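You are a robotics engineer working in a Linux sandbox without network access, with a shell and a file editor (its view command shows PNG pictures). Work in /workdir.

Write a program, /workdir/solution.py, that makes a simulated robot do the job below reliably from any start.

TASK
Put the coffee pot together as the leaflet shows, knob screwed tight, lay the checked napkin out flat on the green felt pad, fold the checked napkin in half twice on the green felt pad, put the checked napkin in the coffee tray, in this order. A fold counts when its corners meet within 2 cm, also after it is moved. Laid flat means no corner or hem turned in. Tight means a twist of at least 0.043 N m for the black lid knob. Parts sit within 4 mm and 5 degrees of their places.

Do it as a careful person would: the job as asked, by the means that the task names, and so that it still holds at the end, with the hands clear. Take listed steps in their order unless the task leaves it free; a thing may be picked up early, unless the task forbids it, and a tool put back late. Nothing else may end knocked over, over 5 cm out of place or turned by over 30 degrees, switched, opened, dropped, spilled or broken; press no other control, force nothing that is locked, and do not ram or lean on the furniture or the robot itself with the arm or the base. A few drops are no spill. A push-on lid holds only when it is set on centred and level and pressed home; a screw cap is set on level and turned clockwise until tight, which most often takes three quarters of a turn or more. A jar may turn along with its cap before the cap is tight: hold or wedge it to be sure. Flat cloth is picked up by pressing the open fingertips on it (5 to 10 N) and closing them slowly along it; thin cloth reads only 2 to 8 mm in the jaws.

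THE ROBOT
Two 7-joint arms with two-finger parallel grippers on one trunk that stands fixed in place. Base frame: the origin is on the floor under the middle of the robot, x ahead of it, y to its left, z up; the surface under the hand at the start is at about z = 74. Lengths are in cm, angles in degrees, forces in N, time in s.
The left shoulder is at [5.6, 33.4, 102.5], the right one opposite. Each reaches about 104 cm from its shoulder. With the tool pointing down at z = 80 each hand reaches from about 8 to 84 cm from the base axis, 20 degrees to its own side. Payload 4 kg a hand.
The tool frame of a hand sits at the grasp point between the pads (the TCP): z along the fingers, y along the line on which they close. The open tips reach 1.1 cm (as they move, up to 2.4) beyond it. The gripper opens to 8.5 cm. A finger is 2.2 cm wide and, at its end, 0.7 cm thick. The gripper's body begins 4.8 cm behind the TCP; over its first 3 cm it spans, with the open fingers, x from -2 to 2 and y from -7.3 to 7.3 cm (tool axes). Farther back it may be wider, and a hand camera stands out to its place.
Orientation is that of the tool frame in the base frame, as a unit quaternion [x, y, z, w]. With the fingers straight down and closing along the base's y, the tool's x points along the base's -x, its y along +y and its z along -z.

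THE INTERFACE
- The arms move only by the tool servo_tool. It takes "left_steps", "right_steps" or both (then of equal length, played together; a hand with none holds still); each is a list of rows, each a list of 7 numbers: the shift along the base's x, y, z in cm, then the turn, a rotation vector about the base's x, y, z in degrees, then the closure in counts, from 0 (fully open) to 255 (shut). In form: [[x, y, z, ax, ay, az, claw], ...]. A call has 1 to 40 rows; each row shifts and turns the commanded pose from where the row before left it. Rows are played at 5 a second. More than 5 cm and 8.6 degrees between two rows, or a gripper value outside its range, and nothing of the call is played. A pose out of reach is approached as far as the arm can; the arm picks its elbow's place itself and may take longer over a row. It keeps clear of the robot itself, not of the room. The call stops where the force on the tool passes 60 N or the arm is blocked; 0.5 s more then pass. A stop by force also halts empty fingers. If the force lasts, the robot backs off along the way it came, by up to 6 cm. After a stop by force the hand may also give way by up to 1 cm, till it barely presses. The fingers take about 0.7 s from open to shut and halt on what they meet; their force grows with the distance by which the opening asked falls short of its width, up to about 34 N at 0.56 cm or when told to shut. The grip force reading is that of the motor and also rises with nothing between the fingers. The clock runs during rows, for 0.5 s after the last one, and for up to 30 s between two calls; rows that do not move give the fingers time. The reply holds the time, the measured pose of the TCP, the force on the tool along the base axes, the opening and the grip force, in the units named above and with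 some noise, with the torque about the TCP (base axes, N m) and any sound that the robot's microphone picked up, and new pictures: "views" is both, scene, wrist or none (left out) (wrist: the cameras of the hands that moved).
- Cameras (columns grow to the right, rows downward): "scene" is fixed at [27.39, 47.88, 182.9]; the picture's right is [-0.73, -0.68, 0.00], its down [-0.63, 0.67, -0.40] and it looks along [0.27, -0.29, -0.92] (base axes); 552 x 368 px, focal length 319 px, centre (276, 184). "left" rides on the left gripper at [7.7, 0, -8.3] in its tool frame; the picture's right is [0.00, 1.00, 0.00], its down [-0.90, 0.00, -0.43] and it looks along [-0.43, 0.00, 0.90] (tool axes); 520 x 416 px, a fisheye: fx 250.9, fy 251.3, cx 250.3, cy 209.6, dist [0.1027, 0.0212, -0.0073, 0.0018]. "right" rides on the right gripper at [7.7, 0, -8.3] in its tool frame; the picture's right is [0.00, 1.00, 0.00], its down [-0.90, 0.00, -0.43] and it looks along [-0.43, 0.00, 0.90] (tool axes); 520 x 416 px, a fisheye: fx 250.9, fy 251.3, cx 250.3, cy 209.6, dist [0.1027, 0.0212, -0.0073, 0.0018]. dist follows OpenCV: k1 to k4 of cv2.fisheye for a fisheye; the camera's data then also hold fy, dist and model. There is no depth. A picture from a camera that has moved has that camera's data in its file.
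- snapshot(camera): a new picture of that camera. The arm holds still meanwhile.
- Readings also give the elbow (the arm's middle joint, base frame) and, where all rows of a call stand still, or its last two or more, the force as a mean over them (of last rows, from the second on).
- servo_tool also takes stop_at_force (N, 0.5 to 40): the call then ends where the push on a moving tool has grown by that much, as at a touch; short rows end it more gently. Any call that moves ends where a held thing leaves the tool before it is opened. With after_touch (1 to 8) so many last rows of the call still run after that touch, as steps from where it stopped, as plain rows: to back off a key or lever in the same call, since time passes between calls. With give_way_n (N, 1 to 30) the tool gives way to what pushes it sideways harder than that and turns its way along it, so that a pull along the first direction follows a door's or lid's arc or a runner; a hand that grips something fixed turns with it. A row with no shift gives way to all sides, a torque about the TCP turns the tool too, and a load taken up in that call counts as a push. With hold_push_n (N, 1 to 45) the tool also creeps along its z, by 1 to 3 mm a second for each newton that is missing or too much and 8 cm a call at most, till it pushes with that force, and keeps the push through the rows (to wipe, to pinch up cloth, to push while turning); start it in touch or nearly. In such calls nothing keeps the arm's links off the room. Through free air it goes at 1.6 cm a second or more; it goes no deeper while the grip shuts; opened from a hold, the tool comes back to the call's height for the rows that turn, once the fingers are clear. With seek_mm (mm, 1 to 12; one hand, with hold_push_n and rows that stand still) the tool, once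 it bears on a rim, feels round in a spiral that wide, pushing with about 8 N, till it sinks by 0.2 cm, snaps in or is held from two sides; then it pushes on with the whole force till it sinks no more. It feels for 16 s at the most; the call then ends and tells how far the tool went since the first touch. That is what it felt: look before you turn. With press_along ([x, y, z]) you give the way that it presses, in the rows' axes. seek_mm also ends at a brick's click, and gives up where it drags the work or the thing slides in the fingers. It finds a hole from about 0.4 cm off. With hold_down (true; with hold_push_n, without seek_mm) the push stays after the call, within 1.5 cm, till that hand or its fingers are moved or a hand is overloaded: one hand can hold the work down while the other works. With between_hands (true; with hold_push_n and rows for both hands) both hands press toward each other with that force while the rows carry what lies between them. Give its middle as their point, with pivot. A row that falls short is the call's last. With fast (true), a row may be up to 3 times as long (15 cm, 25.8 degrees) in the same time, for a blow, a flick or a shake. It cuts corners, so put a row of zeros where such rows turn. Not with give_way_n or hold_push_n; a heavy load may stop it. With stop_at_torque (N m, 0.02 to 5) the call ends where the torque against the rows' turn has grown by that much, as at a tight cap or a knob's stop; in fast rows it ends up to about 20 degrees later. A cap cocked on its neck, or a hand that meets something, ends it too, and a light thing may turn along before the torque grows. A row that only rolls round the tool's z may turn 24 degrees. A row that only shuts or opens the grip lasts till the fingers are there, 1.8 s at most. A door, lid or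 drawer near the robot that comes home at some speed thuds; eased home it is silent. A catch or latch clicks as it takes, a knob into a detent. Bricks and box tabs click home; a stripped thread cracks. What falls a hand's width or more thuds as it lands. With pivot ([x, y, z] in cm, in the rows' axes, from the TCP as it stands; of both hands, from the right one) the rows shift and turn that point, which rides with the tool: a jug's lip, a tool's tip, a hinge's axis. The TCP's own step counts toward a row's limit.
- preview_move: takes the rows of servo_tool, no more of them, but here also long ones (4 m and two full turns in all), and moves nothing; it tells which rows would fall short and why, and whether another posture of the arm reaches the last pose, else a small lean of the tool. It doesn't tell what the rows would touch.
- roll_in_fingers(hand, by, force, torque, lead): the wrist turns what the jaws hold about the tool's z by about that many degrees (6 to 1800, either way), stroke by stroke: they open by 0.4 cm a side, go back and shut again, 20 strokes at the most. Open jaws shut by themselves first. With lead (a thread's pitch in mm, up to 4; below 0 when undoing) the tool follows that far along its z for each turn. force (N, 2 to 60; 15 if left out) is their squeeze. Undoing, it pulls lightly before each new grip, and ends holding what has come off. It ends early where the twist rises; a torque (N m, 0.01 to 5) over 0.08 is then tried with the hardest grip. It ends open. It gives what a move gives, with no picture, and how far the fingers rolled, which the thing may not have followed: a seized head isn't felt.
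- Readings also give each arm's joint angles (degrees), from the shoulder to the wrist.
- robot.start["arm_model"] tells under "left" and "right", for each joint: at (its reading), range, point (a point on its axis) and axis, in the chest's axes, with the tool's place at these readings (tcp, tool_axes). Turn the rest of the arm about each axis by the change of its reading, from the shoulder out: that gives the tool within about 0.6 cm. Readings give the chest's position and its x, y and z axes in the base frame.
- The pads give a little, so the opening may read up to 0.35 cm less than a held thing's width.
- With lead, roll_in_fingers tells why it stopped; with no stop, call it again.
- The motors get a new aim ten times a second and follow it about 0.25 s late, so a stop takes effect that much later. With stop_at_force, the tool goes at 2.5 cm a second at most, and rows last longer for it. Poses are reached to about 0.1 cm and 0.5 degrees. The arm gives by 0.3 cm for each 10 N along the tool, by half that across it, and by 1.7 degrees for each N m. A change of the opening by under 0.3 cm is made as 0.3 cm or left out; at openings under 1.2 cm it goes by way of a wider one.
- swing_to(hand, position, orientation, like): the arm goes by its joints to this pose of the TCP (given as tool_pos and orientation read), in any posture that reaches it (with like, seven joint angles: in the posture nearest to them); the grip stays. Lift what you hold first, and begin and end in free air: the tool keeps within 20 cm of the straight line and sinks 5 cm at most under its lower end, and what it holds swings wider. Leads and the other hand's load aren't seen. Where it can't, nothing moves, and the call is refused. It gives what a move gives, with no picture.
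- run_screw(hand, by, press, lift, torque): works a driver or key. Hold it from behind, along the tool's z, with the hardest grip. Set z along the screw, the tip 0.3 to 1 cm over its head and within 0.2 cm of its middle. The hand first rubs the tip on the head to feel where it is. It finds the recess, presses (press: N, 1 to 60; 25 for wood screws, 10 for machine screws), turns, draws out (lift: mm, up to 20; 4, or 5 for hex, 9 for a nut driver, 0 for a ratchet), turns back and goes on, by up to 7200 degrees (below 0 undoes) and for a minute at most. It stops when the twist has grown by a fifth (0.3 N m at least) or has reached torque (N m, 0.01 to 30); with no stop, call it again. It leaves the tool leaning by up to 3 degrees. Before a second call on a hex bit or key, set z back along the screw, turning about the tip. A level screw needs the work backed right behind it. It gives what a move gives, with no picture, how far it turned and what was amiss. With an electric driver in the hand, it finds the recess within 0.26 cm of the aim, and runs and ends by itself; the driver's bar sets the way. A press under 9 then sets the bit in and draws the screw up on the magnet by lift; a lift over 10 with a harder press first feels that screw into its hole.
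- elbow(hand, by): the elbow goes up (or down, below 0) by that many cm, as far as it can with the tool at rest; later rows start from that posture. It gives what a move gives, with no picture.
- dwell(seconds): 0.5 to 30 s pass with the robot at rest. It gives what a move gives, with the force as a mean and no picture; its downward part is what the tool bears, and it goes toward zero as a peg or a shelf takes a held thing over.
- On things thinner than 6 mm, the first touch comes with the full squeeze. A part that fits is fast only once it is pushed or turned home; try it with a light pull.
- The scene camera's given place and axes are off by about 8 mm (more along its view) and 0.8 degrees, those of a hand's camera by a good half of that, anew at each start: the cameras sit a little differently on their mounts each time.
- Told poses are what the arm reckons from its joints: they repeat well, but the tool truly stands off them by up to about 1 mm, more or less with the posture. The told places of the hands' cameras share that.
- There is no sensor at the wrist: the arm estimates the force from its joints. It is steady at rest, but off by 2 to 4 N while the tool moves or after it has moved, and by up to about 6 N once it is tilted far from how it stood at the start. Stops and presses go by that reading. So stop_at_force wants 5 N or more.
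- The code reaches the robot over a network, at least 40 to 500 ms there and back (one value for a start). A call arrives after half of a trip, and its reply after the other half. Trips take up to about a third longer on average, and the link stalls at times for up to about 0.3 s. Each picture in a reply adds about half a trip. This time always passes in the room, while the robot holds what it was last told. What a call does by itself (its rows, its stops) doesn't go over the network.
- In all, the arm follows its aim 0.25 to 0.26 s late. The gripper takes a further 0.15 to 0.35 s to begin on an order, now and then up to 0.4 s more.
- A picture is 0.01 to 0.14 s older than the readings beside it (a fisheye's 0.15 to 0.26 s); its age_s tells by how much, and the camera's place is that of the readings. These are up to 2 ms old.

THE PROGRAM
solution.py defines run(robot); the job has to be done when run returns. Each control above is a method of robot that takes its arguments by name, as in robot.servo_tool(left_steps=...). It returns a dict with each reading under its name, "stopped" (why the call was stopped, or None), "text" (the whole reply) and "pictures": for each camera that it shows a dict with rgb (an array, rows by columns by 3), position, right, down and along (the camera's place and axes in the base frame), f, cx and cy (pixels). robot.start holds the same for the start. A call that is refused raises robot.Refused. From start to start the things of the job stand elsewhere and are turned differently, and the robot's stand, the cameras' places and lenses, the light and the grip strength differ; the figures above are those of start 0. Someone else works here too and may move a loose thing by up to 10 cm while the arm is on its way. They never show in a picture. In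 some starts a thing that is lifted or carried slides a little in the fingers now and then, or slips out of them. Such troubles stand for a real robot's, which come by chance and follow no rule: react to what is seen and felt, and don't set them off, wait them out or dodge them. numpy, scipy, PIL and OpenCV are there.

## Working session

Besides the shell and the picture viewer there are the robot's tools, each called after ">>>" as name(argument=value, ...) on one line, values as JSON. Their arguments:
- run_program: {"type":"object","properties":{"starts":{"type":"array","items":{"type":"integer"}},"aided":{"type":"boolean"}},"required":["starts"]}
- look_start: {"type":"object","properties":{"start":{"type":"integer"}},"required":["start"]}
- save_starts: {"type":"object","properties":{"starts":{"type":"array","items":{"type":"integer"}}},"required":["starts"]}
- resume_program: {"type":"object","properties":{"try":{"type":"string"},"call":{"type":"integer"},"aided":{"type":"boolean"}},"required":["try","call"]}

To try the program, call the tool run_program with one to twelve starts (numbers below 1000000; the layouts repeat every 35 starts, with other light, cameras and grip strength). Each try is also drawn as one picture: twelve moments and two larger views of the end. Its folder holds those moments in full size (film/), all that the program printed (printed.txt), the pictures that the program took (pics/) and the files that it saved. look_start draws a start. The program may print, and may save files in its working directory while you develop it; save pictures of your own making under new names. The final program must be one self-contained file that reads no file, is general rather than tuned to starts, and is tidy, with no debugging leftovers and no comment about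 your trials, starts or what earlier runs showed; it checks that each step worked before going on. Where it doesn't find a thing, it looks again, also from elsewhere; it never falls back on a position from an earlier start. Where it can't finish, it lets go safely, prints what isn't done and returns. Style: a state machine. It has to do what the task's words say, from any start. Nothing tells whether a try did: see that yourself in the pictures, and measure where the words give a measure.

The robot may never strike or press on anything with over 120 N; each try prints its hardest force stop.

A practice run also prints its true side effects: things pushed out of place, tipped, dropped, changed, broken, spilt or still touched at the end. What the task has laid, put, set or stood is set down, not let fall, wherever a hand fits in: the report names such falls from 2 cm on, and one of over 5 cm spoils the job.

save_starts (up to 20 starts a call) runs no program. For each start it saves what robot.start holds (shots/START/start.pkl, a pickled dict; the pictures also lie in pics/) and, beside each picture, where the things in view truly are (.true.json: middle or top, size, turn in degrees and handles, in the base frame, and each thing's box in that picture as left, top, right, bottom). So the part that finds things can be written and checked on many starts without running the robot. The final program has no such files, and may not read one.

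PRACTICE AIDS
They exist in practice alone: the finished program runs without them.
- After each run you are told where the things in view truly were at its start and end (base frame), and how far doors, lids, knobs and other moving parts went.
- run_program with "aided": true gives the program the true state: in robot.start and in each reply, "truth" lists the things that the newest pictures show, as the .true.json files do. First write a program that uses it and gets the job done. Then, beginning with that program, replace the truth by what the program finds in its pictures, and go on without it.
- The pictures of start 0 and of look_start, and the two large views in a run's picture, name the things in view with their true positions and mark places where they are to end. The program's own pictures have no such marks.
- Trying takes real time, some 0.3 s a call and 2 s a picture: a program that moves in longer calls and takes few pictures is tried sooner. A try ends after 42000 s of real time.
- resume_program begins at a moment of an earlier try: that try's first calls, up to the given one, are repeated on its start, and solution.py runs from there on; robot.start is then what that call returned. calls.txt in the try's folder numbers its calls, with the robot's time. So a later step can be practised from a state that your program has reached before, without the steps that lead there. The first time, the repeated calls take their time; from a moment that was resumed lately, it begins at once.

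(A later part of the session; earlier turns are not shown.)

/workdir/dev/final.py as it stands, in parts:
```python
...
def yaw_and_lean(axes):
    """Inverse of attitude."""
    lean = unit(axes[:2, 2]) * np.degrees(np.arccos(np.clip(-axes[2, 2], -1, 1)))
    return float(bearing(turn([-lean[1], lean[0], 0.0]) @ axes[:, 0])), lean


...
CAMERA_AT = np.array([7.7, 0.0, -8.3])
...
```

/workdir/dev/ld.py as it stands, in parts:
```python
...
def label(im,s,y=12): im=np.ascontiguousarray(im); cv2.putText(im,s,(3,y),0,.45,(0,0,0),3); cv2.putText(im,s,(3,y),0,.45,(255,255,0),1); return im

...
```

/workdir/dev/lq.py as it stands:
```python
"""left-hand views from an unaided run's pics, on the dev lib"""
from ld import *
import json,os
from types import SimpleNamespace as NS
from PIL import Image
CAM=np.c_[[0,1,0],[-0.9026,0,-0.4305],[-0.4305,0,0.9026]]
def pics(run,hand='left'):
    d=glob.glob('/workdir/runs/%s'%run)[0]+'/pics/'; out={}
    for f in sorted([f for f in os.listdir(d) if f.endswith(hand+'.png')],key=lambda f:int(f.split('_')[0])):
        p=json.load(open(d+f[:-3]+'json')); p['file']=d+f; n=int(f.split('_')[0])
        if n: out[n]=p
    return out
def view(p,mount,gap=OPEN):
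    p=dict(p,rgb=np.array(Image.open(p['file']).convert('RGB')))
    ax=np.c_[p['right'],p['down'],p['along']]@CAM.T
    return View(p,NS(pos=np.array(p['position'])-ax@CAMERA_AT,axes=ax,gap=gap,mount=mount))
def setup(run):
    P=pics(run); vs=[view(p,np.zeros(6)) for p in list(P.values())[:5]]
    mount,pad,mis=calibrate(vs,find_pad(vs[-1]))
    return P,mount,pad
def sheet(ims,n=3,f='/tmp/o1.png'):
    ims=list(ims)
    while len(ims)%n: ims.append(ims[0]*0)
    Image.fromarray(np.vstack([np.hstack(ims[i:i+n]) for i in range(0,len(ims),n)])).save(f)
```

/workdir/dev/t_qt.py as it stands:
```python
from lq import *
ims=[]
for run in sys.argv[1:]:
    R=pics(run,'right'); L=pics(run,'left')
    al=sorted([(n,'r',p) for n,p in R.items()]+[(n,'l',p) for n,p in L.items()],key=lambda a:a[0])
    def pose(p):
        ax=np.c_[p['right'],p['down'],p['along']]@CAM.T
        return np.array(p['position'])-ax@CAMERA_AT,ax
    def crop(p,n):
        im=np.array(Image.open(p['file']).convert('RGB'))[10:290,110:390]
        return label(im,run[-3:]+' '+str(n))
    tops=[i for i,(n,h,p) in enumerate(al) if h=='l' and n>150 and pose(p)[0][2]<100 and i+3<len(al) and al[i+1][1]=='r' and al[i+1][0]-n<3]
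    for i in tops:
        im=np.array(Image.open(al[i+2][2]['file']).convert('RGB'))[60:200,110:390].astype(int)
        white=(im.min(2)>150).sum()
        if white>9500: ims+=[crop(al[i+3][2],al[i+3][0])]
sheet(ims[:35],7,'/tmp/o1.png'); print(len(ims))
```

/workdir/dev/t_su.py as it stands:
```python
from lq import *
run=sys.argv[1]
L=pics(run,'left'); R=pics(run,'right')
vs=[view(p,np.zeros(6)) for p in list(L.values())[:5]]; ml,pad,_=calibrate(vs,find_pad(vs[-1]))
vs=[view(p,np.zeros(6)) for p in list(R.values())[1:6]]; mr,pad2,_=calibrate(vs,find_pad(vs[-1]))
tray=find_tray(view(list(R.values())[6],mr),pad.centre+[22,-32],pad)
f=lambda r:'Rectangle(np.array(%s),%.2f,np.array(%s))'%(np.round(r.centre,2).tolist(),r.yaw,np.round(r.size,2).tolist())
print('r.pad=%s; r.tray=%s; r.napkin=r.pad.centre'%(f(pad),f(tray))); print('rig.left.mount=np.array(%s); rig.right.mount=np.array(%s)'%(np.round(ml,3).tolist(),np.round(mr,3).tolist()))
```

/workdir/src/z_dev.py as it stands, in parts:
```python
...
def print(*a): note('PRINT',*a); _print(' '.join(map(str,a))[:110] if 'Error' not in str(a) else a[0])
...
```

View /tmp/o1.png

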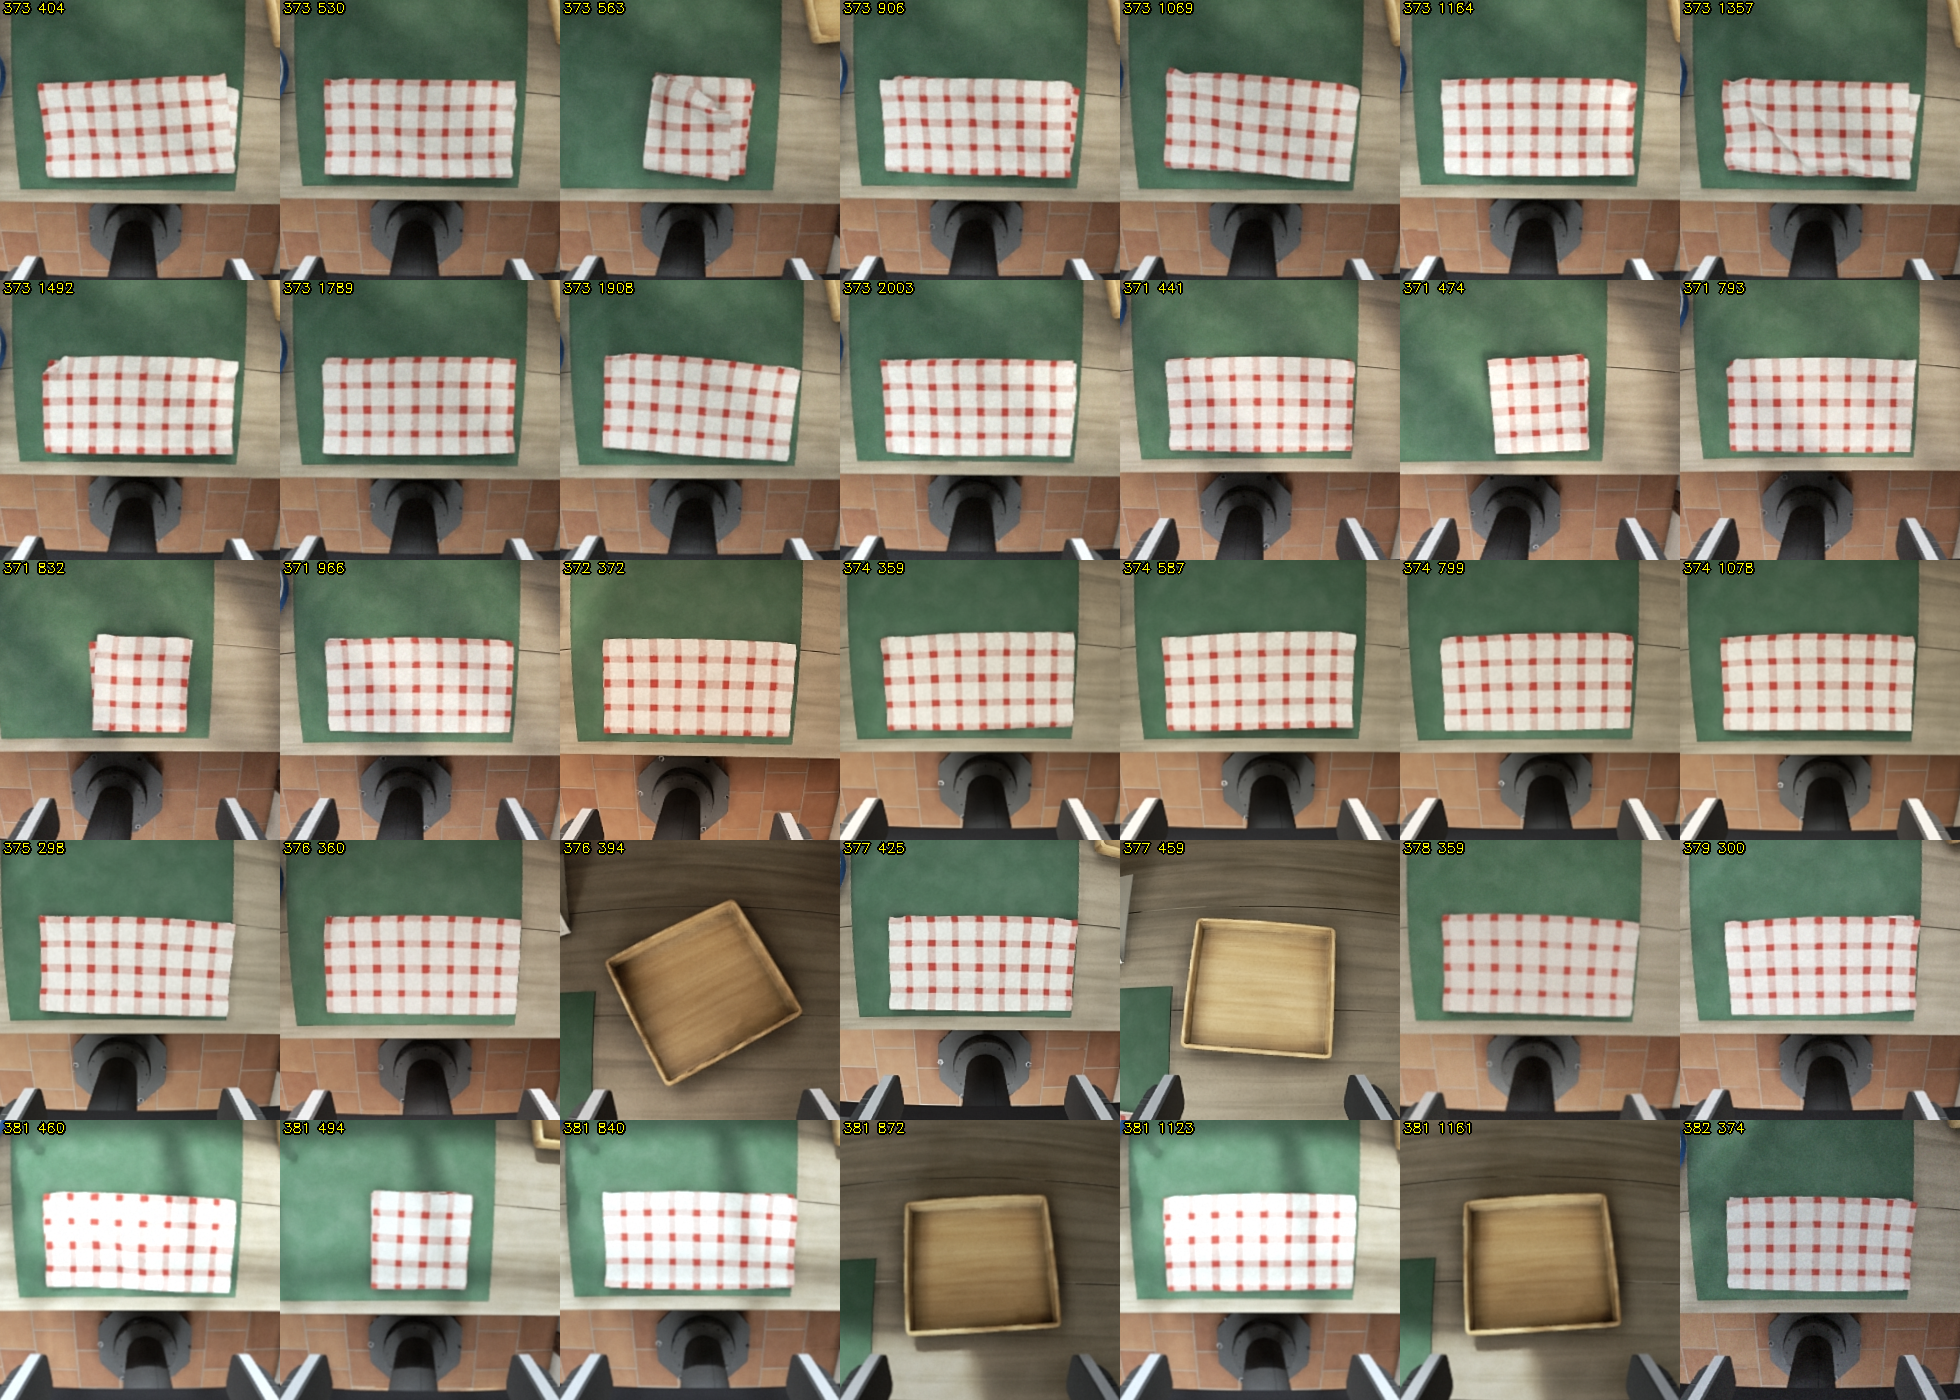

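```bash
cd /workdir/dev && sed -i 's/i+3/i+4/g; s/white>9500/white>12500/' t_qt.py && python3 t_qt.py 139_start3{73,71,72,74,75,76,77,78,79,81,82}
```

```text
30
```

View /tmp/o1.png

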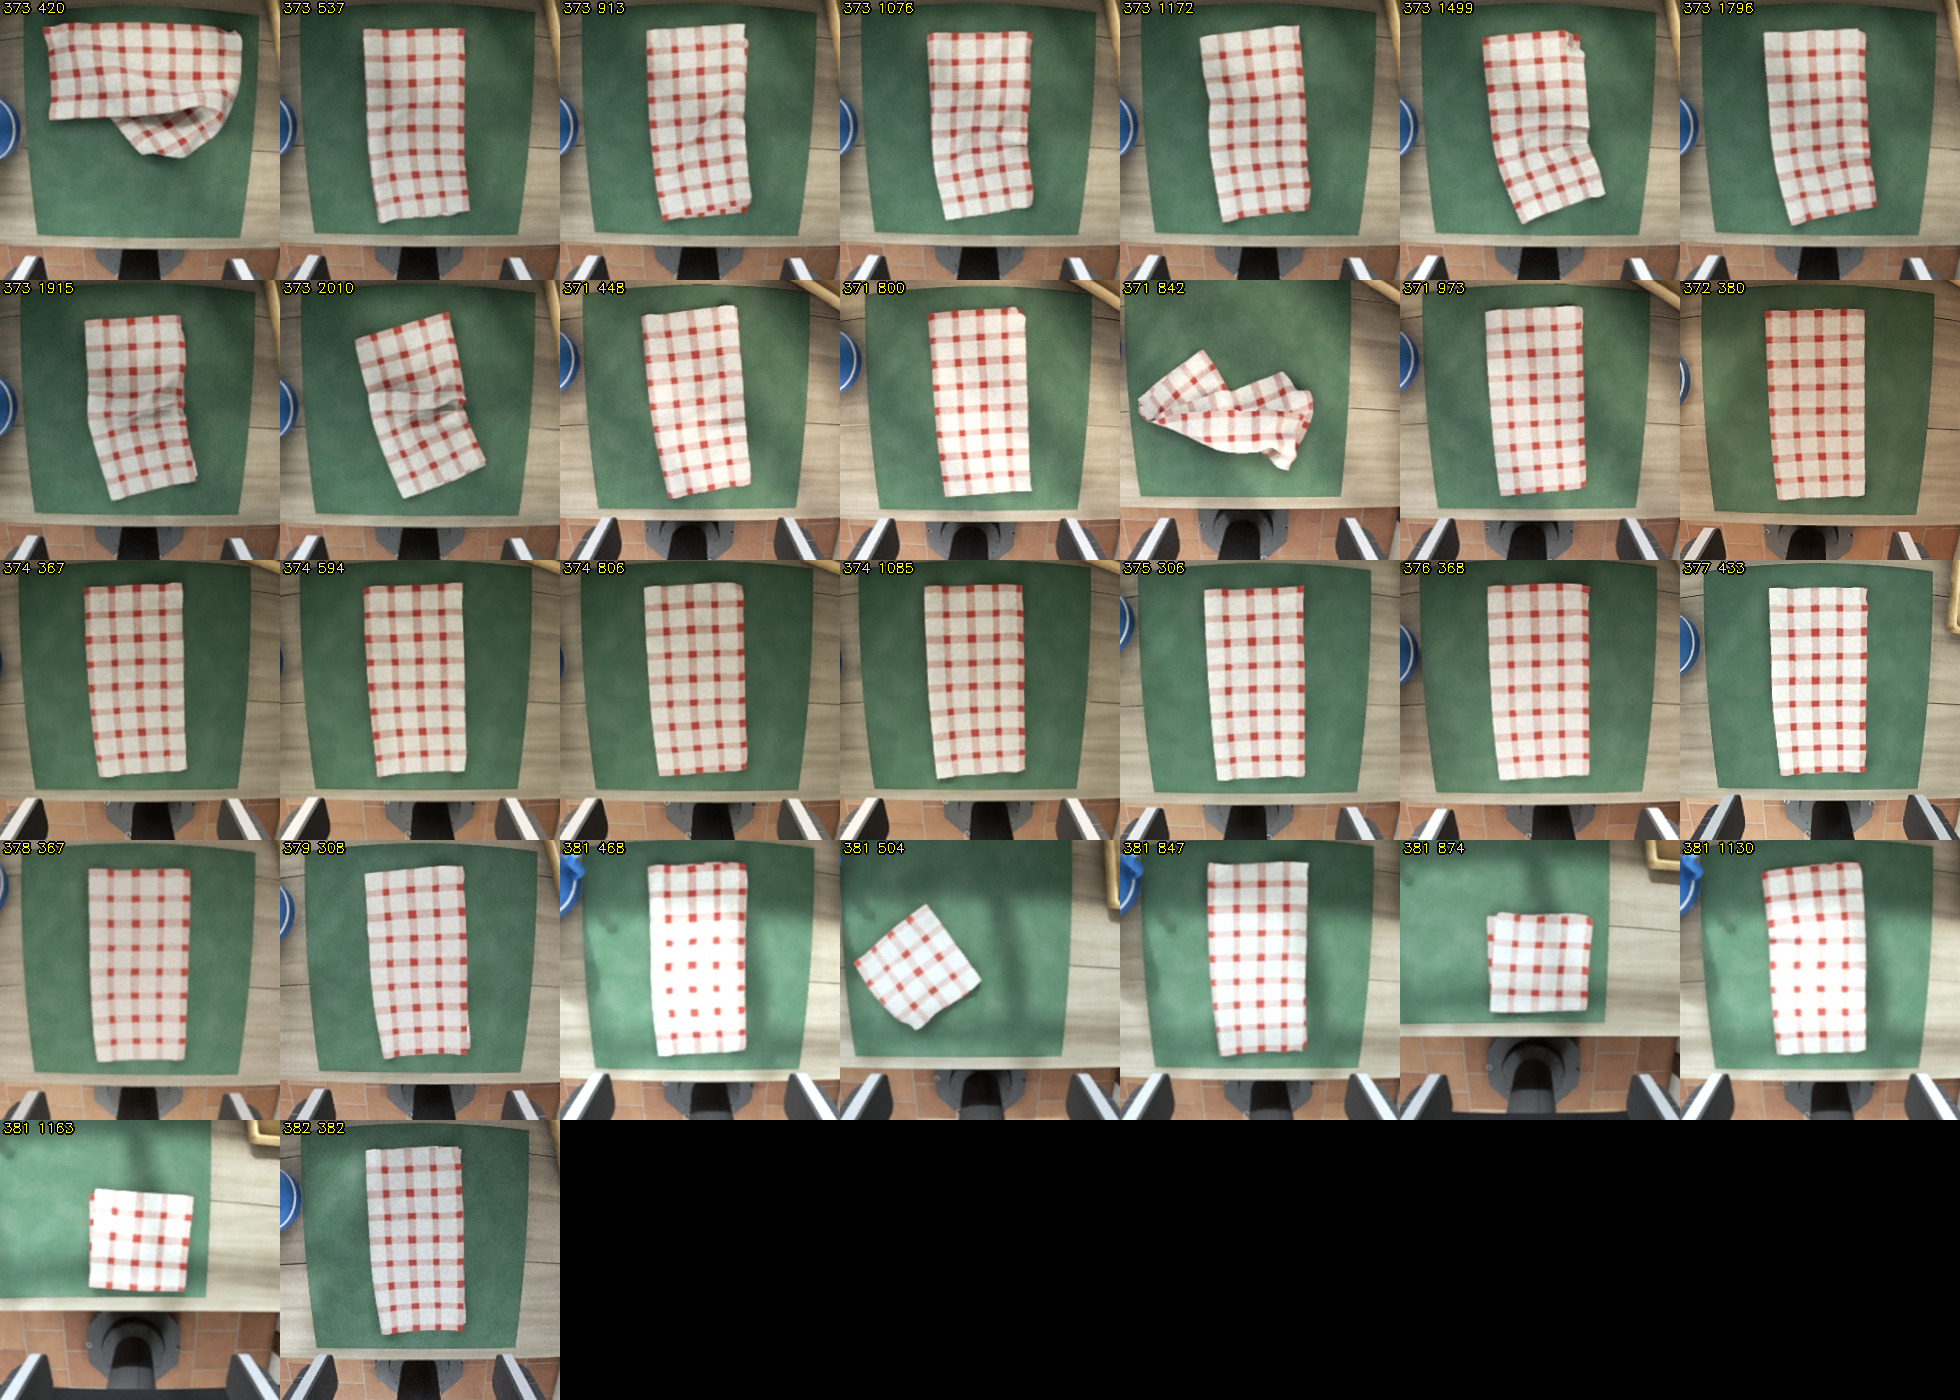

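```bash
cd /workdir/dev && python3 - <<'E'
from lq import *
run='139_start373'
P=pics(run,'right')|pics(run,'left')
sel=[393,394,520,521,896,897,1058,1059,1347,1348,1897,1898]
for n in sel:
    if n not in P: n+=1
    p=P[n]; ax=np.c_[p['right'],p['down'],p['along']]@CAM.T
    print(n,np.round(np.array(p['position'])-ax@CAMERA_AT+2.4*ax[:,2],1),[np.round(x) for x in yaw_and_lean(ax)])
sheet([label(np.array(Image.open(P[n if n in P else n+1]['file']).convert('RGB')),str(n)) for n in sel],4)
E
cd ../runs; for s in 23 58 93 128 163 198 233 268 303 338; do for r in *_start$s; do [ -d $r ] && echo $r $(grep -ah "meet\|lie\|Not done" $r/printed.txt | tr '\n' ';' | cut -c1-200); done; done; for r in 139_*; do echo $r $(stat -c %y $r/pics/$(ls $r/pics | sort -n | tail -1) | cut -c12-19) $(tail -1 $r/calls.txt); done; cat ../dev/x_cloth.py
```

```text
393 [48.  10.6 85.7] [np.float64(140.0), array([ -0., -26.])]
394 [ 48.  -15.8  85.7] [np.float64(-140.0), array([ 0., 60.])]
520 [47.8 11.2 85.6] [np.float64(140.0), array([ -0., -26.])]
521 [ 47.  -15.5  85.7] [np.float64(-140.0), array([ 0., 60.])]
896 [47.9 10.7 85.7] [np.float64(140.0), array([ -0., -26.])]
897 [ 47.6 -15.6  85.8] [np.float64(-140.0), array([ 0., 60.])]
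1058 [48.  10.6 85.8] [np.float64(140.0), array([ -0., -25.])]
1059 [ 48.  -15.6  85.8] [np.float64(-140.0), array([ 0., 60.])]
1347 [47.8 11.  85.7] [np.float64(140.0), array([ -1., -26.])]
1348 [ 47.6 -15.7  85.7] [np.float64(-140.0), array([-0., 60.])]
1897 [47.9 10.9 85.7] [np.float64(140.0), array([ -0., -26.])]
1898 [ 47.6 -15.5  85.8] [np.float64(-140.0), array([ 0., 60.])]
117_start23
121_start58
122_start93
124_start163
125_start198
139_start371 00:00:00 963 2733.6 s swing_to
139_start372 00:00:00 394 1031.1 s servo_tool
139_start373 00:00:00 1929 6259.2 s servo_tool
139_start374 00:00:00 1079 3484.4 s swing_to
139_start375 00:00:00 321 928.6 s swing_to
139_start376 00:00:00 378 903.3 s swing_to
139_start377 00:00:00 441 1120.9 s swing_to
139_start378 00:00:00 384 1009.0 s swing_to
139_start379 00:00:00 323 829.0 s swing_to
139_start380 00:00:00 256 428.8 s servo_tool
139_start381 00:00:00 1122 3348.3 s swing_to
139_start382 00:00:00 391 1063.0 s swing_to

PICS=0
def fake_pot(rig):
    t=TRUTH['blue enamel pot']; c=np.array(t['centre'][:2])
    rig.room.posts['pot']=[(c,5.5,86.),(c,4.6,94),(c,1.5,97)]+[(c+o*heading(t['yaw']),1.5,86.) for o in(-8.7,-6.5,6.5,8.7)]
def assemble(self):
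    fake_pot(self.rig); keep(self.rig); return self.spread
Job.assemble=assemble; Job.patience=3; Spreading.patience=24
```

View /tmp/o1.png

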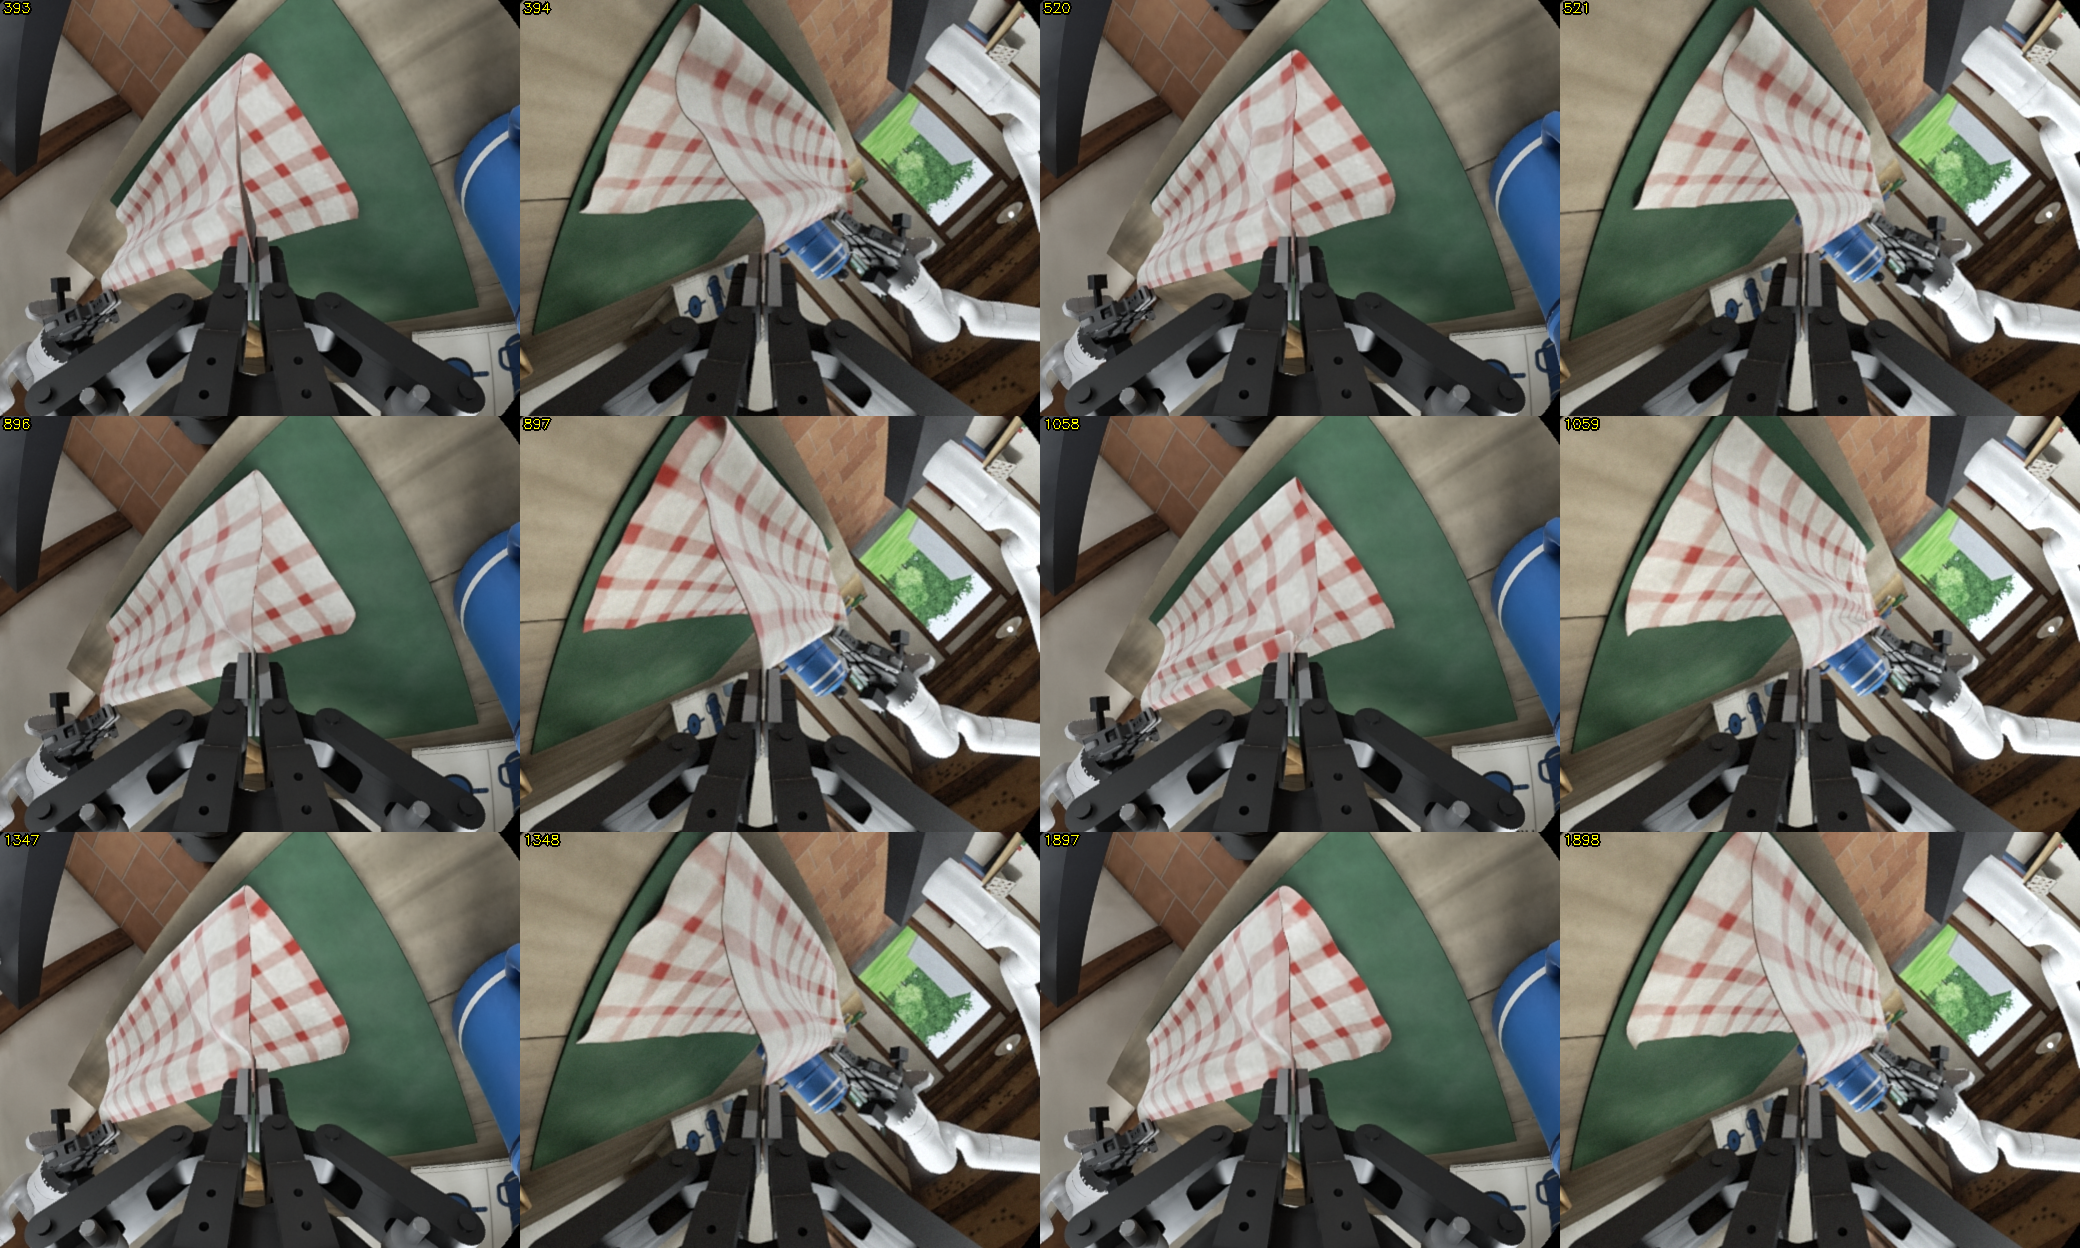

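```bash
cd /workdir && cat src/z_dev.py; sed -n '/^class Rig/,$p' src/c_arm.py; grep -n "^def find_again" -A28 src/f_cloth.py; grep -n "TABLE_EDGE =" src/*.py
```

```text
# ---- development only
import pickle as _pk, time as _tm, traceback as _tb
_LOG=[]; _F=open('log.txt','w'); _T0=_tm.time(); TRUTH={}; _CLK=[0]
def note(*a):
    s=' '.join(np.array2string(x,precision=2,suppress_small=True,max_line_width=300).replace('\n','') if isinstance(x,np.ndarray) else f'{x:.2f}' if isinstance(x,float) else str(x) for x in a)
    _F.write(f'[{_CLK[0]:.0f}|{_tm.time()-_T0:.0f}] '+s+'\n'); _F.flush()
class _Spy:
    def __init__(s,r):
        s._r=r; s.Refused=r.Refused; s.start=dict(r.start); s.n=0
        if 'left_tool_pos' not in s.start: s.start.update(r.dwell(seconds=.5)); s.n=1
        if 'arm_model' not in s.start: s.start['arm_model']=_MODEL
        s._truth(s.start)
    def _truth(s,r):
        t=r.get('truth')
        if isinstance(t,dict): t=t.get('things')
        for a in t or []: TRUTH[a['name']]=a
    def __getattr__(s,k):
        f=getattr(s._r,k)
        def g(**kw):
            r=f(**kw); s.n+=1; s._truth(r)
            if k!='snapshot' and 'clock' in r:
                _CLK[0]=r['clock']
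                hs=[h for h in('left','right') if h+'_steps' in kw or kw.get('hand')==h] or ['left','right']
                note(f'   #{s.n}',k,{a:b for a,b in kw.items() if 'steps' not in a and a not in('orientation','like','position','hand')} or '',*[f"|{h[0]} {r[h+'_tool_pos']} F{r[h+'_contact_force']} T{r[h+'_torque'][2]} g{r[h+'_finger_gap']} q{np.round(r[h+'_joint angles']).astype(int).tolist()} E{r[h+'_elbow'][1]:.0f}" for h in hs],('STOP '+r['stopped'][:90]) if r['stopped'] else '',
                  ' / '.join(l for l in r['text'].split('\n') if not l.startswith(('left','right','clock','chest','truth')))[:400])
            return r
        return g
_pic=Rig.picture
def _picture(s,arm):
    v=_pic(s,arm); import sys
    f=sys._getframe(1); tag=[]
    while f and len(tag)<4: tag.append(f.f_code.co_name); f=f.f_back
    d=dict(v.__dict__); d['tool']=tuple(v.tool); d.pop('free'); d['rgb']=cv2.imencode('.png',v.rgb)[1]
    _LOG.append(dict(view=d,arm=arm.name,mount=arm.mount.copy(),tag=getattr(s,'tag',None) or '<'.join(tag),truth=dict(TRUTH),call=s.robot.n)); note(f'   #{s.robot.n} pic',len(_LOG)-1,arm.name,_LOG[-1]['tag'])
    return v
Rig.picture=_picture
_NAMES={'pot':'blue enamel pot','filter chamber':'filter chamber','tamper':'coffee tamper','water sieve':'water sieve','lid':'enamel lid','knob':'black lid knob'}
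def err(part,centre,arm=None):
    t=TRUTH.get(_NAMES[part.name]); return None if t is None else np.r_[(centre-t['centre'])@(np.eye(3) if arm is None else arm.axes),t['tilt']]
def _wrap(cls):
    import functools
    r=cls.run
    class C(Counter):
        def __setitem__(s,k,v): note('STATE',k,v); Counter.__setitem__(s,k,v)
    def run(s): s.visits=C(); return r(s)
    cls.run=run
_wrap(Machine)
_print=print
def print(*a): note('PRINT',*a); _print(' '.join(map(str,a))[:110] if 'Error' not in str(a) else a[0])
_run=run
def run(robot):
    try: _run(_Spy(robot))
    except Exception: note(_tb.format_exc()); print(_tb.format_exc()[-600:])
    finally: _pk.dump(_LOG,open('log.pkl','wb')); note('end'); _F.flush()
_MODEL={'left': {'point': [[6.0, 33.0, -12.84], [5.62, 33.38, 0.0], [13.08, 41.57, 17.9], [20.69, 48.84, 36.13], [36.96, 36.12, 33.21], [45.36, 29.88, 31.55], [45.38, 29.89, 14.81]], 'tcp': [45.4, 29.91, 0.6]}, 'right': {'point': [[6.0, -33.0, -12.84], [6.3, -33.45, 0.0], [11.54, -30.74, 20.2], [15.99, -27.03, 40.44], [29.9, -12.36, 35.34], [37.18, -5.12, 32.73], [37.25, -5.12, 15.98]], 'tcp': [37.31, -5.14, 1.78]}}
def keep(rig): note('KEEP',repr(dict(pad=[np.array(a).tolist() for a in rig.room.pad],tray=[np.array(a).tolist() for a in rig.room.tray],mounts=[a.mount.tolist() for a in rig.arms],posts={k:[(np.array(p[0]).tolist(),float(p[1]),float(p[2])) for p in v] for k,v in rig.room.posts.items()})))
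def report(what,shape):
    c=np.array(TRUTH.get('checked napkin',{}).get('own_corners',np.zeros((4,3)))); d=np.sort(norm(c[:,None]-c)[np.triu_indices(4,1)])
    note(what,'gaps',d[:2] if what=='FOLD1' else d[-1],'hems',shape.hems,'miss',shape.missing,shape.waviness,c)
def NAP(): return np.array(TRUTH.get('checked napkin',{}).get('own_corners',np.zeros((4,3))))
def shot(rig,arm,what):
    rig.tag='trial'; rig.picture(arm); rig.tag=None; c=NAP(); note('TRIAL',what,[a.gap for a in rig.arms],c)
def both(rig,what,arms):
    if PICS:
        rig.tag='trial'
        for a in arms: rig.picture(a)
    rig.tag=None; note('TRIAL',what,[a.gap for a in rig.arms],NAP())
def watch(rig,what):
    if PICS>1 and what=='turn': rig.travel(rig.left, viewpoint(at(rig.right.pos, TABLE), 45, -90, 50 * heading(-90)))
    if PICS>1 and what=='hang': rig.travel(rig.left, rig.left.within_reach(viewpoint(at(rig.room.tray.centre, TABLE+8), 48, -70, 60 * heading(-70))))
    both(rig,what,rig.arms if PICS>1 else [rig.right])
PICS=globals().get('PICS',1)
class Rig:
    """The robot's controls, in terms of goals in the base frame."""

    def __init__(self, robot):
        self.robot = robot
        self.room = Room()
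        self.left, self.right = self.arms = Arm("left", robot.start), Arm("right", robot.start)

    def other(self, arm):
        return self.right if arm is self.left else self.left

    def call(self, control, **arguments):
        reply = getattr(self.robot, control)(**arguments)
        for arm in self.arms:
            arm.read(reply)
        return reply

    def play(self, rows, **options):
        """Plays {arm: rows}; returns why the robot stopped early, or None."""
        for first in range(0, len(next(iter(rows.values()))), 40):
            batch = {arm: own[first:first + 40] for arm, own in rows.items()}
            reply = self.call("servo_tool", **{arm.name + "_steps": own for arm, own in batch.items()}, **options)
            for arm, own in batch.items():
                arm.asked_gap = OPEN * (1 - own[-1][6] / 255)
            if reply["stopped"]:
                return reply["stopped"]
        return None

    def move(self, paths, step=4.5, rest=0, **options):
        """Leads each arm of {arm: goals} through its goals, in step; what a goal leaves out stays."""
        now = {arm: arm.goal for arm in paths}
        rows = {arm: [] for arm in paths}
        for goals in zip(*paths.values()):
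            then = {arm: Goal(*(old if new is None else new for old, new in zip(now[arm], goal)))
                    for arm, goal in zip(paths, goals)}
            trial = np.concatenate([rows_between(arm, now[arm], then[arm], 4) for arm in paths])
            count = int(4 * max(norm(trial[:, :3]).max() / step, norm(trial[:, 3:6]).max() / min(3 * step, 8))) + 1
            for arm in paths:
                rows[arm] += rows_between(arm, now[arm], then[arm], count)
            now = then
        for arm in paths:
            rows[arm] += [[0.0] * 6 + [counts(now[arm].gap)]] * rest
        stopped = self.play(rows, **options)
        if not stopped and any(norm(arm.pos - now[arm].pos) > 1.0 for arm in paths):
            return "the move fell short"
        return stopped

    def go(self, paths, **options):
        """A move that has to arrive."""
        stopped = self.move(paths, **options)
        if stopped:
            raise Trouble(stopped)

    def settle(self, arm, goal, step=1.0):
        """Ends exactly at the goal: after a push, the first move is off by what the arm gave."""
        for _ in range(3):
            self.move({arm: [goal]}, step=step, rest=1)
            if norm(arm.pos - goal.pos) < 0.12:
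                break

    def route(self, arm, goal, load=None, ignore=()):
        """Goals that lead up, across and down to the goal, as low as what stands between allows."""
        def margin(here):
            return min(self.room.clearance(arm.outline(here, load), ignore), arm.slack(here) + 2, 2.0)

        def worst(start, end):
            return min(map(margin, goals_between(arm, start, end, 5 + int(norm(end.pos - start.pos) / 3))))

        start = arm.goal
        if margin(goal) > 0.3 and arm.slack(goal) > -0.6:
            for height in min(start.pos[2], goal.pos[2]) + np.arange(0, 40, 3.0):
                first, second = (arm.within_reach(end._replace(pos=at(end.pos, max(end.pos[2], height))))
                                 for end in (start, goal))
                if (worst(first, second) > max(min(margin(start), margin(goal)) - 0.3, 0.3)
                        and worst(start, first) > min(margin(start) - 0.3, 0.5) and worst(second, goal) > 0.3):
                    return [first, second, goal]
        raise Trouble("no clear way for the %s hand" % arm.name)

    def travel(self, arm, goal, load=None, ignore=(), step=4.5):
        self.go({arm: self.route(arm, goal, load, ignore)}, step=step, rest=2)

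    def look(self, arm, goal):
        self.travel(arm, arm.within_reach(goal))
        return self.picture(arm)

    def grip(self, arm, gap):
        return self.play({arm: [[0.0] * 6 + [counts(gap)]]})

    def swing(self, arm, goal):
        """Goes by the joints to the goal, with the elbow up."""
        self.call("swing_to", hand=arm.name, position=[float(c) for c in goal.pos],
                  orientation=[float(c) for c in Rotation.from_matrix(goal.axes).as_quat()],
                  like=[float(angle) for angle in arm.posture(goal)])

    def picture(self, arm):
        return View(self.robot.snapshot(camera=arm.name)["pictures"][arm.name], arm)


def viewpoint(target, distance, yaw=0.0, lean=None):
    """A goal that shows the target in the middle of the part of the picture that the fingers leave free."""
    axes = attitude(yaw, 14 * heading(yaw) if lean is None else lean)
    sight = np.array([-np.sin(np.radians(14)), 0.0, np.cos(np.radians(14))])
    return Goal(target - axes @ (CAMERA_AT + distance * sight), axes, OPEN)
149:def find_again(before, after, place, expected, reach, turned=0.0, half=5.0, flipped=False):
150-    """Where the cloth around a place has got to in a later view, by its pattern and its hems, and how alike it looks."""
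151-    def pattern(view, frame, size):
152-        local = Chart((0, 0), size, cell).xy
153-        red = redness(view.colours(at(frame.place(local), place[2]))[0])
154-        check = red[np.abs(local).max(-1) < CHECK / 2]
155-        return np.float32(np.clip((red - check.mean()) / (check.std() + 1e-4), -1.6, 1.6))
156-
157-    cell, there = 0.1, Rectangle(expected, turned, None)
158-    known = pattern(before, Rectangle(place[:2], 0, None), half)
159-    match = cv2.matchTemplate(pattern(after, there, half + reach), known.T if flipped else known, cv2.TM_CCOEFF_NORMED)
160-    shift, likeness = Chart((0, 0), reach, cell).peak(match)
161-    if not turned: note("drift", shift, likeness)
162-    return there.place(shift * (likeness > 0.4)), likeness
163-
164-
165-def setback(flat, folded, corner):
166-    """How far the top layer stays behind the open corner. That layer is the flat napkin's far right quarter, turned over."""
167-    shape = flat.quadrangle()
168-    mark = at(shape.corners[1] - 6.4 * heading(shape.yaw - 45), PAD_TOP + 0.1)
169-    options = []
170-    for way in bearing(corner - folded.centre) + np.arange(-10, 11, 2):
171-        found, likeness = find_again(flat.view, folded.view, mark, corner - 7.3 * heading(way), 1.7, way + shape.yaw - 135, 4, True)
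172-        options.append((likeness, norm(np.maximum(heading(way + np.array([-45, 45])) @ (corner - found) - 4.5, 0))))
173-    note("SETBACK", np.array(max(options)))
174-    return max(options)[1]
src/a_geom.py:19:TABLE_EDGE = -22.0  # from the middle of the pad
```

```bash
cd /workdir/dev && python3 - <<'E'
from lq import *
for run,ns in(('139_start373',(383,402,404,528)),('139_start380',(133,143,145))):
    P=sorted((pics(run,'right')|pics(run,'left')))
    S=[l.strip() for l in open('/workdir/runs/%s/calls.txt'%run) if 'snapshot' in l]
    print(len(P),len(S),[(n,S[P.index(n)]) for n in ns])
E
python3 t_su.py 139_start373; python3 t_su.py 139_start380; sed -n 34,39p ../src/e_parts.py; grep -n "def tip_length" -A4 ../src/*.py; grep -n "def attitude" -A6 ../src/*.py; cd ../runs; grep -l "righting" */log.txt | while read f; do awk -v f=$f '/inspect|survey|sight/{last=$0} /righting/{print f, substr($0,1,90), "|", substr(last,1,60)}' $f; done | grep -v "tamper\|chamber" | tail -20
```

```text
243 243 [(383, '332 947.3 s snapshot'), (402, '350 1011.9 s snapshot'), (404, '352 1014.8 s snapshot'), (528, '470 1397.7 s snapshot')]
85 85 [(133, '108 201.8 s snapshot'), (143, '117 213.1 s snapshot'), (145, '119 216.4 s snapshot')]
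r.pad=Rectangle(np.array([57.93, 0.25]),-0.05,np.array([38.87, 38.4])); r.tray=Rectangle(np.array([75.93, -32.75]),-78.00,np.array([22.5, 21.0])); r.napkin=r.pad.centre
rig.left.mount=np.array([-0.088, 0.088, -0.322, 0.109, -0.327, 0.474]); rig.right.mount=np.array([0.31, -0.475, 0.276, 0.155, -0.17, -0.376])
r.pad=Rectangle(np.array([62.95, 5.26]),-0.03,np.array([38.93, 38.47])); r.tray=Rectangle(np.array([86.35, -30.54]),66.00,np.array([22.5, 21.0])); r.napkin=r.pad.centre
rig.left.mount=np.array([-0.211, -0.135, -0.325, -0.346, 0.11, -0.011]); rig.right.mount=np.array([-0.283, 0.208, -0.09, -0.085, -0.051, 0.316])
POT = Part("pot", 5.5, 12.0, 0.0, Ring(4.2, 12.0, paleness, 0.2), Grasp(4.4, 2.0, 3.0, 0.5))
CHAMBER = Part("filter chamber", 4.6, 8.0, 10.6, Ring(4.12, 8.0, paleness, 0.2), Grasp(4.25, 2.2, 3.0, 0.5))
TAMPER = Part("tamper", 3.3, 5.5, 11.0, Ring(3.3, 0.15, coolness, 0.3), Grasp(0.0, 1.5, 3.2, 1.6))
SIEVE = Part("water sieve", 4.6, 1.9, 17.0, Ring(4.6, 1.9, coolness, 0.3), Grasp(4.0, 1.3, 3.2, 1.1))
LID = Part("lid", 4.6, 3.1, 18.0, Ring(4.6, 1.2, blueness, 0.22), Grasp(0.0, 0.55, 2.5, 0.55))
KNOB = Part("knob", 1.3, 2.3, 20.5, Ring(1.3, 1.6, darkness, 0.17), Grasp(0.0, 1.3, 4.5, 2.55))
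../src/b_view.py:12:def tip_length(gap):
../src/b_view.py-13-    """How far the fingertips reach beyond the TCP: they swing on links of 5.7 cm."""
../src/b_view.py-14-    return 2.4 - 5.715 + np.sqrt(5.715 ** 2 - (gap / 2 - 0.62) ** 2)
../src/b_view.py-15-
../src/b_view.py-16-
../src/a_geom.py:62:def attitude(yaw, lean=(0.0, 0.0)):
../src/a_geom.py-63-    """Tool axes with the camera toward yaw and the fingers swung from straight down by lean."""
../src/a_geom.py-64-    return turn([lean[1], -lean[0], 0.0]) @ turn(UP * yaw) @ np.diag([1.0, -1.0, -1.0])
../src/a_geom.py-65-
../src/a_geom.py-66-
../src/a_geom.py-67-def yaw_and_lean(axes):
../src/a_geom.py-68-    """Inverse of attitude."""
101_start141/log.txt [334|329] righting (116.00000000000001, array([ 16.21973243, -33.25537971])) 2.56 | [317|316] survey knob [59.2  62.41 74.  ] 0.54
101_start143/log.txt [287|297] righting (132.0, array([ 24.75783244, -27.49635854])) 2.52 | [272|286] survey knob [56.2  38.44 74.  ] 0.43
101_start144/log.txt [275|286] righting (172.0, array([36.63991854, -5.14940474])) 2.52 | [260|274] survey knob [62.37 46.08 74.  ] 0.65
101_start145/log.txt [137|125] righting (119.99999999999999, array([ 14.        , -24.24871131])) 0.65 | [118|110] sight pot [67.74 29.79 74.  ] 0.54
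101_start145/log.txt [352|354] righting (104.0, array([  8.95111014, -35.90094187])) 2.52 | [336|341] survey knob [74.73 45.55 74.  ] 0.48
101_start146/log.txt [123|116] righting (119.99999999999999, array([ 19.5       , -33.77499075])) 0.77 | [106|102] sight pot [65.93 30.85 74.  ] 0.65
101_start146/log.txt [312|326] righting (160.0, array([ 34.76862697, -12.6547453 ])) 2.57 | [298|313] survey knob [58.6  50.61 74.  ] 0.62
106_start212/log.txt [278|331] righting (100.0, array([ 1.73648178, -9.84807753])) 2.52 | [264|318] sight knob [70.47 48.37 74.  ] 0.47
119_start22/log.txt [230|182] righting (-152.0, array([32.66906094, 17.37044782])) 0.77 | [187|146] sight pot [67.99 22.21 74.  ] 0.66
121_start56/log.txt [268|280] righting (140.0, array([11.49066665, -9.64181415])) 0.44 | [251|266] survey knob [60.28 38.11 74.  ] 0.55
126_start206/log.txt [270|213] righting (31.31981879466953, array([ -0.9231894 , -17.94012241])) 2.77 | [255|198] sight knob [75.62 38.16 74.  ] 0.52
```

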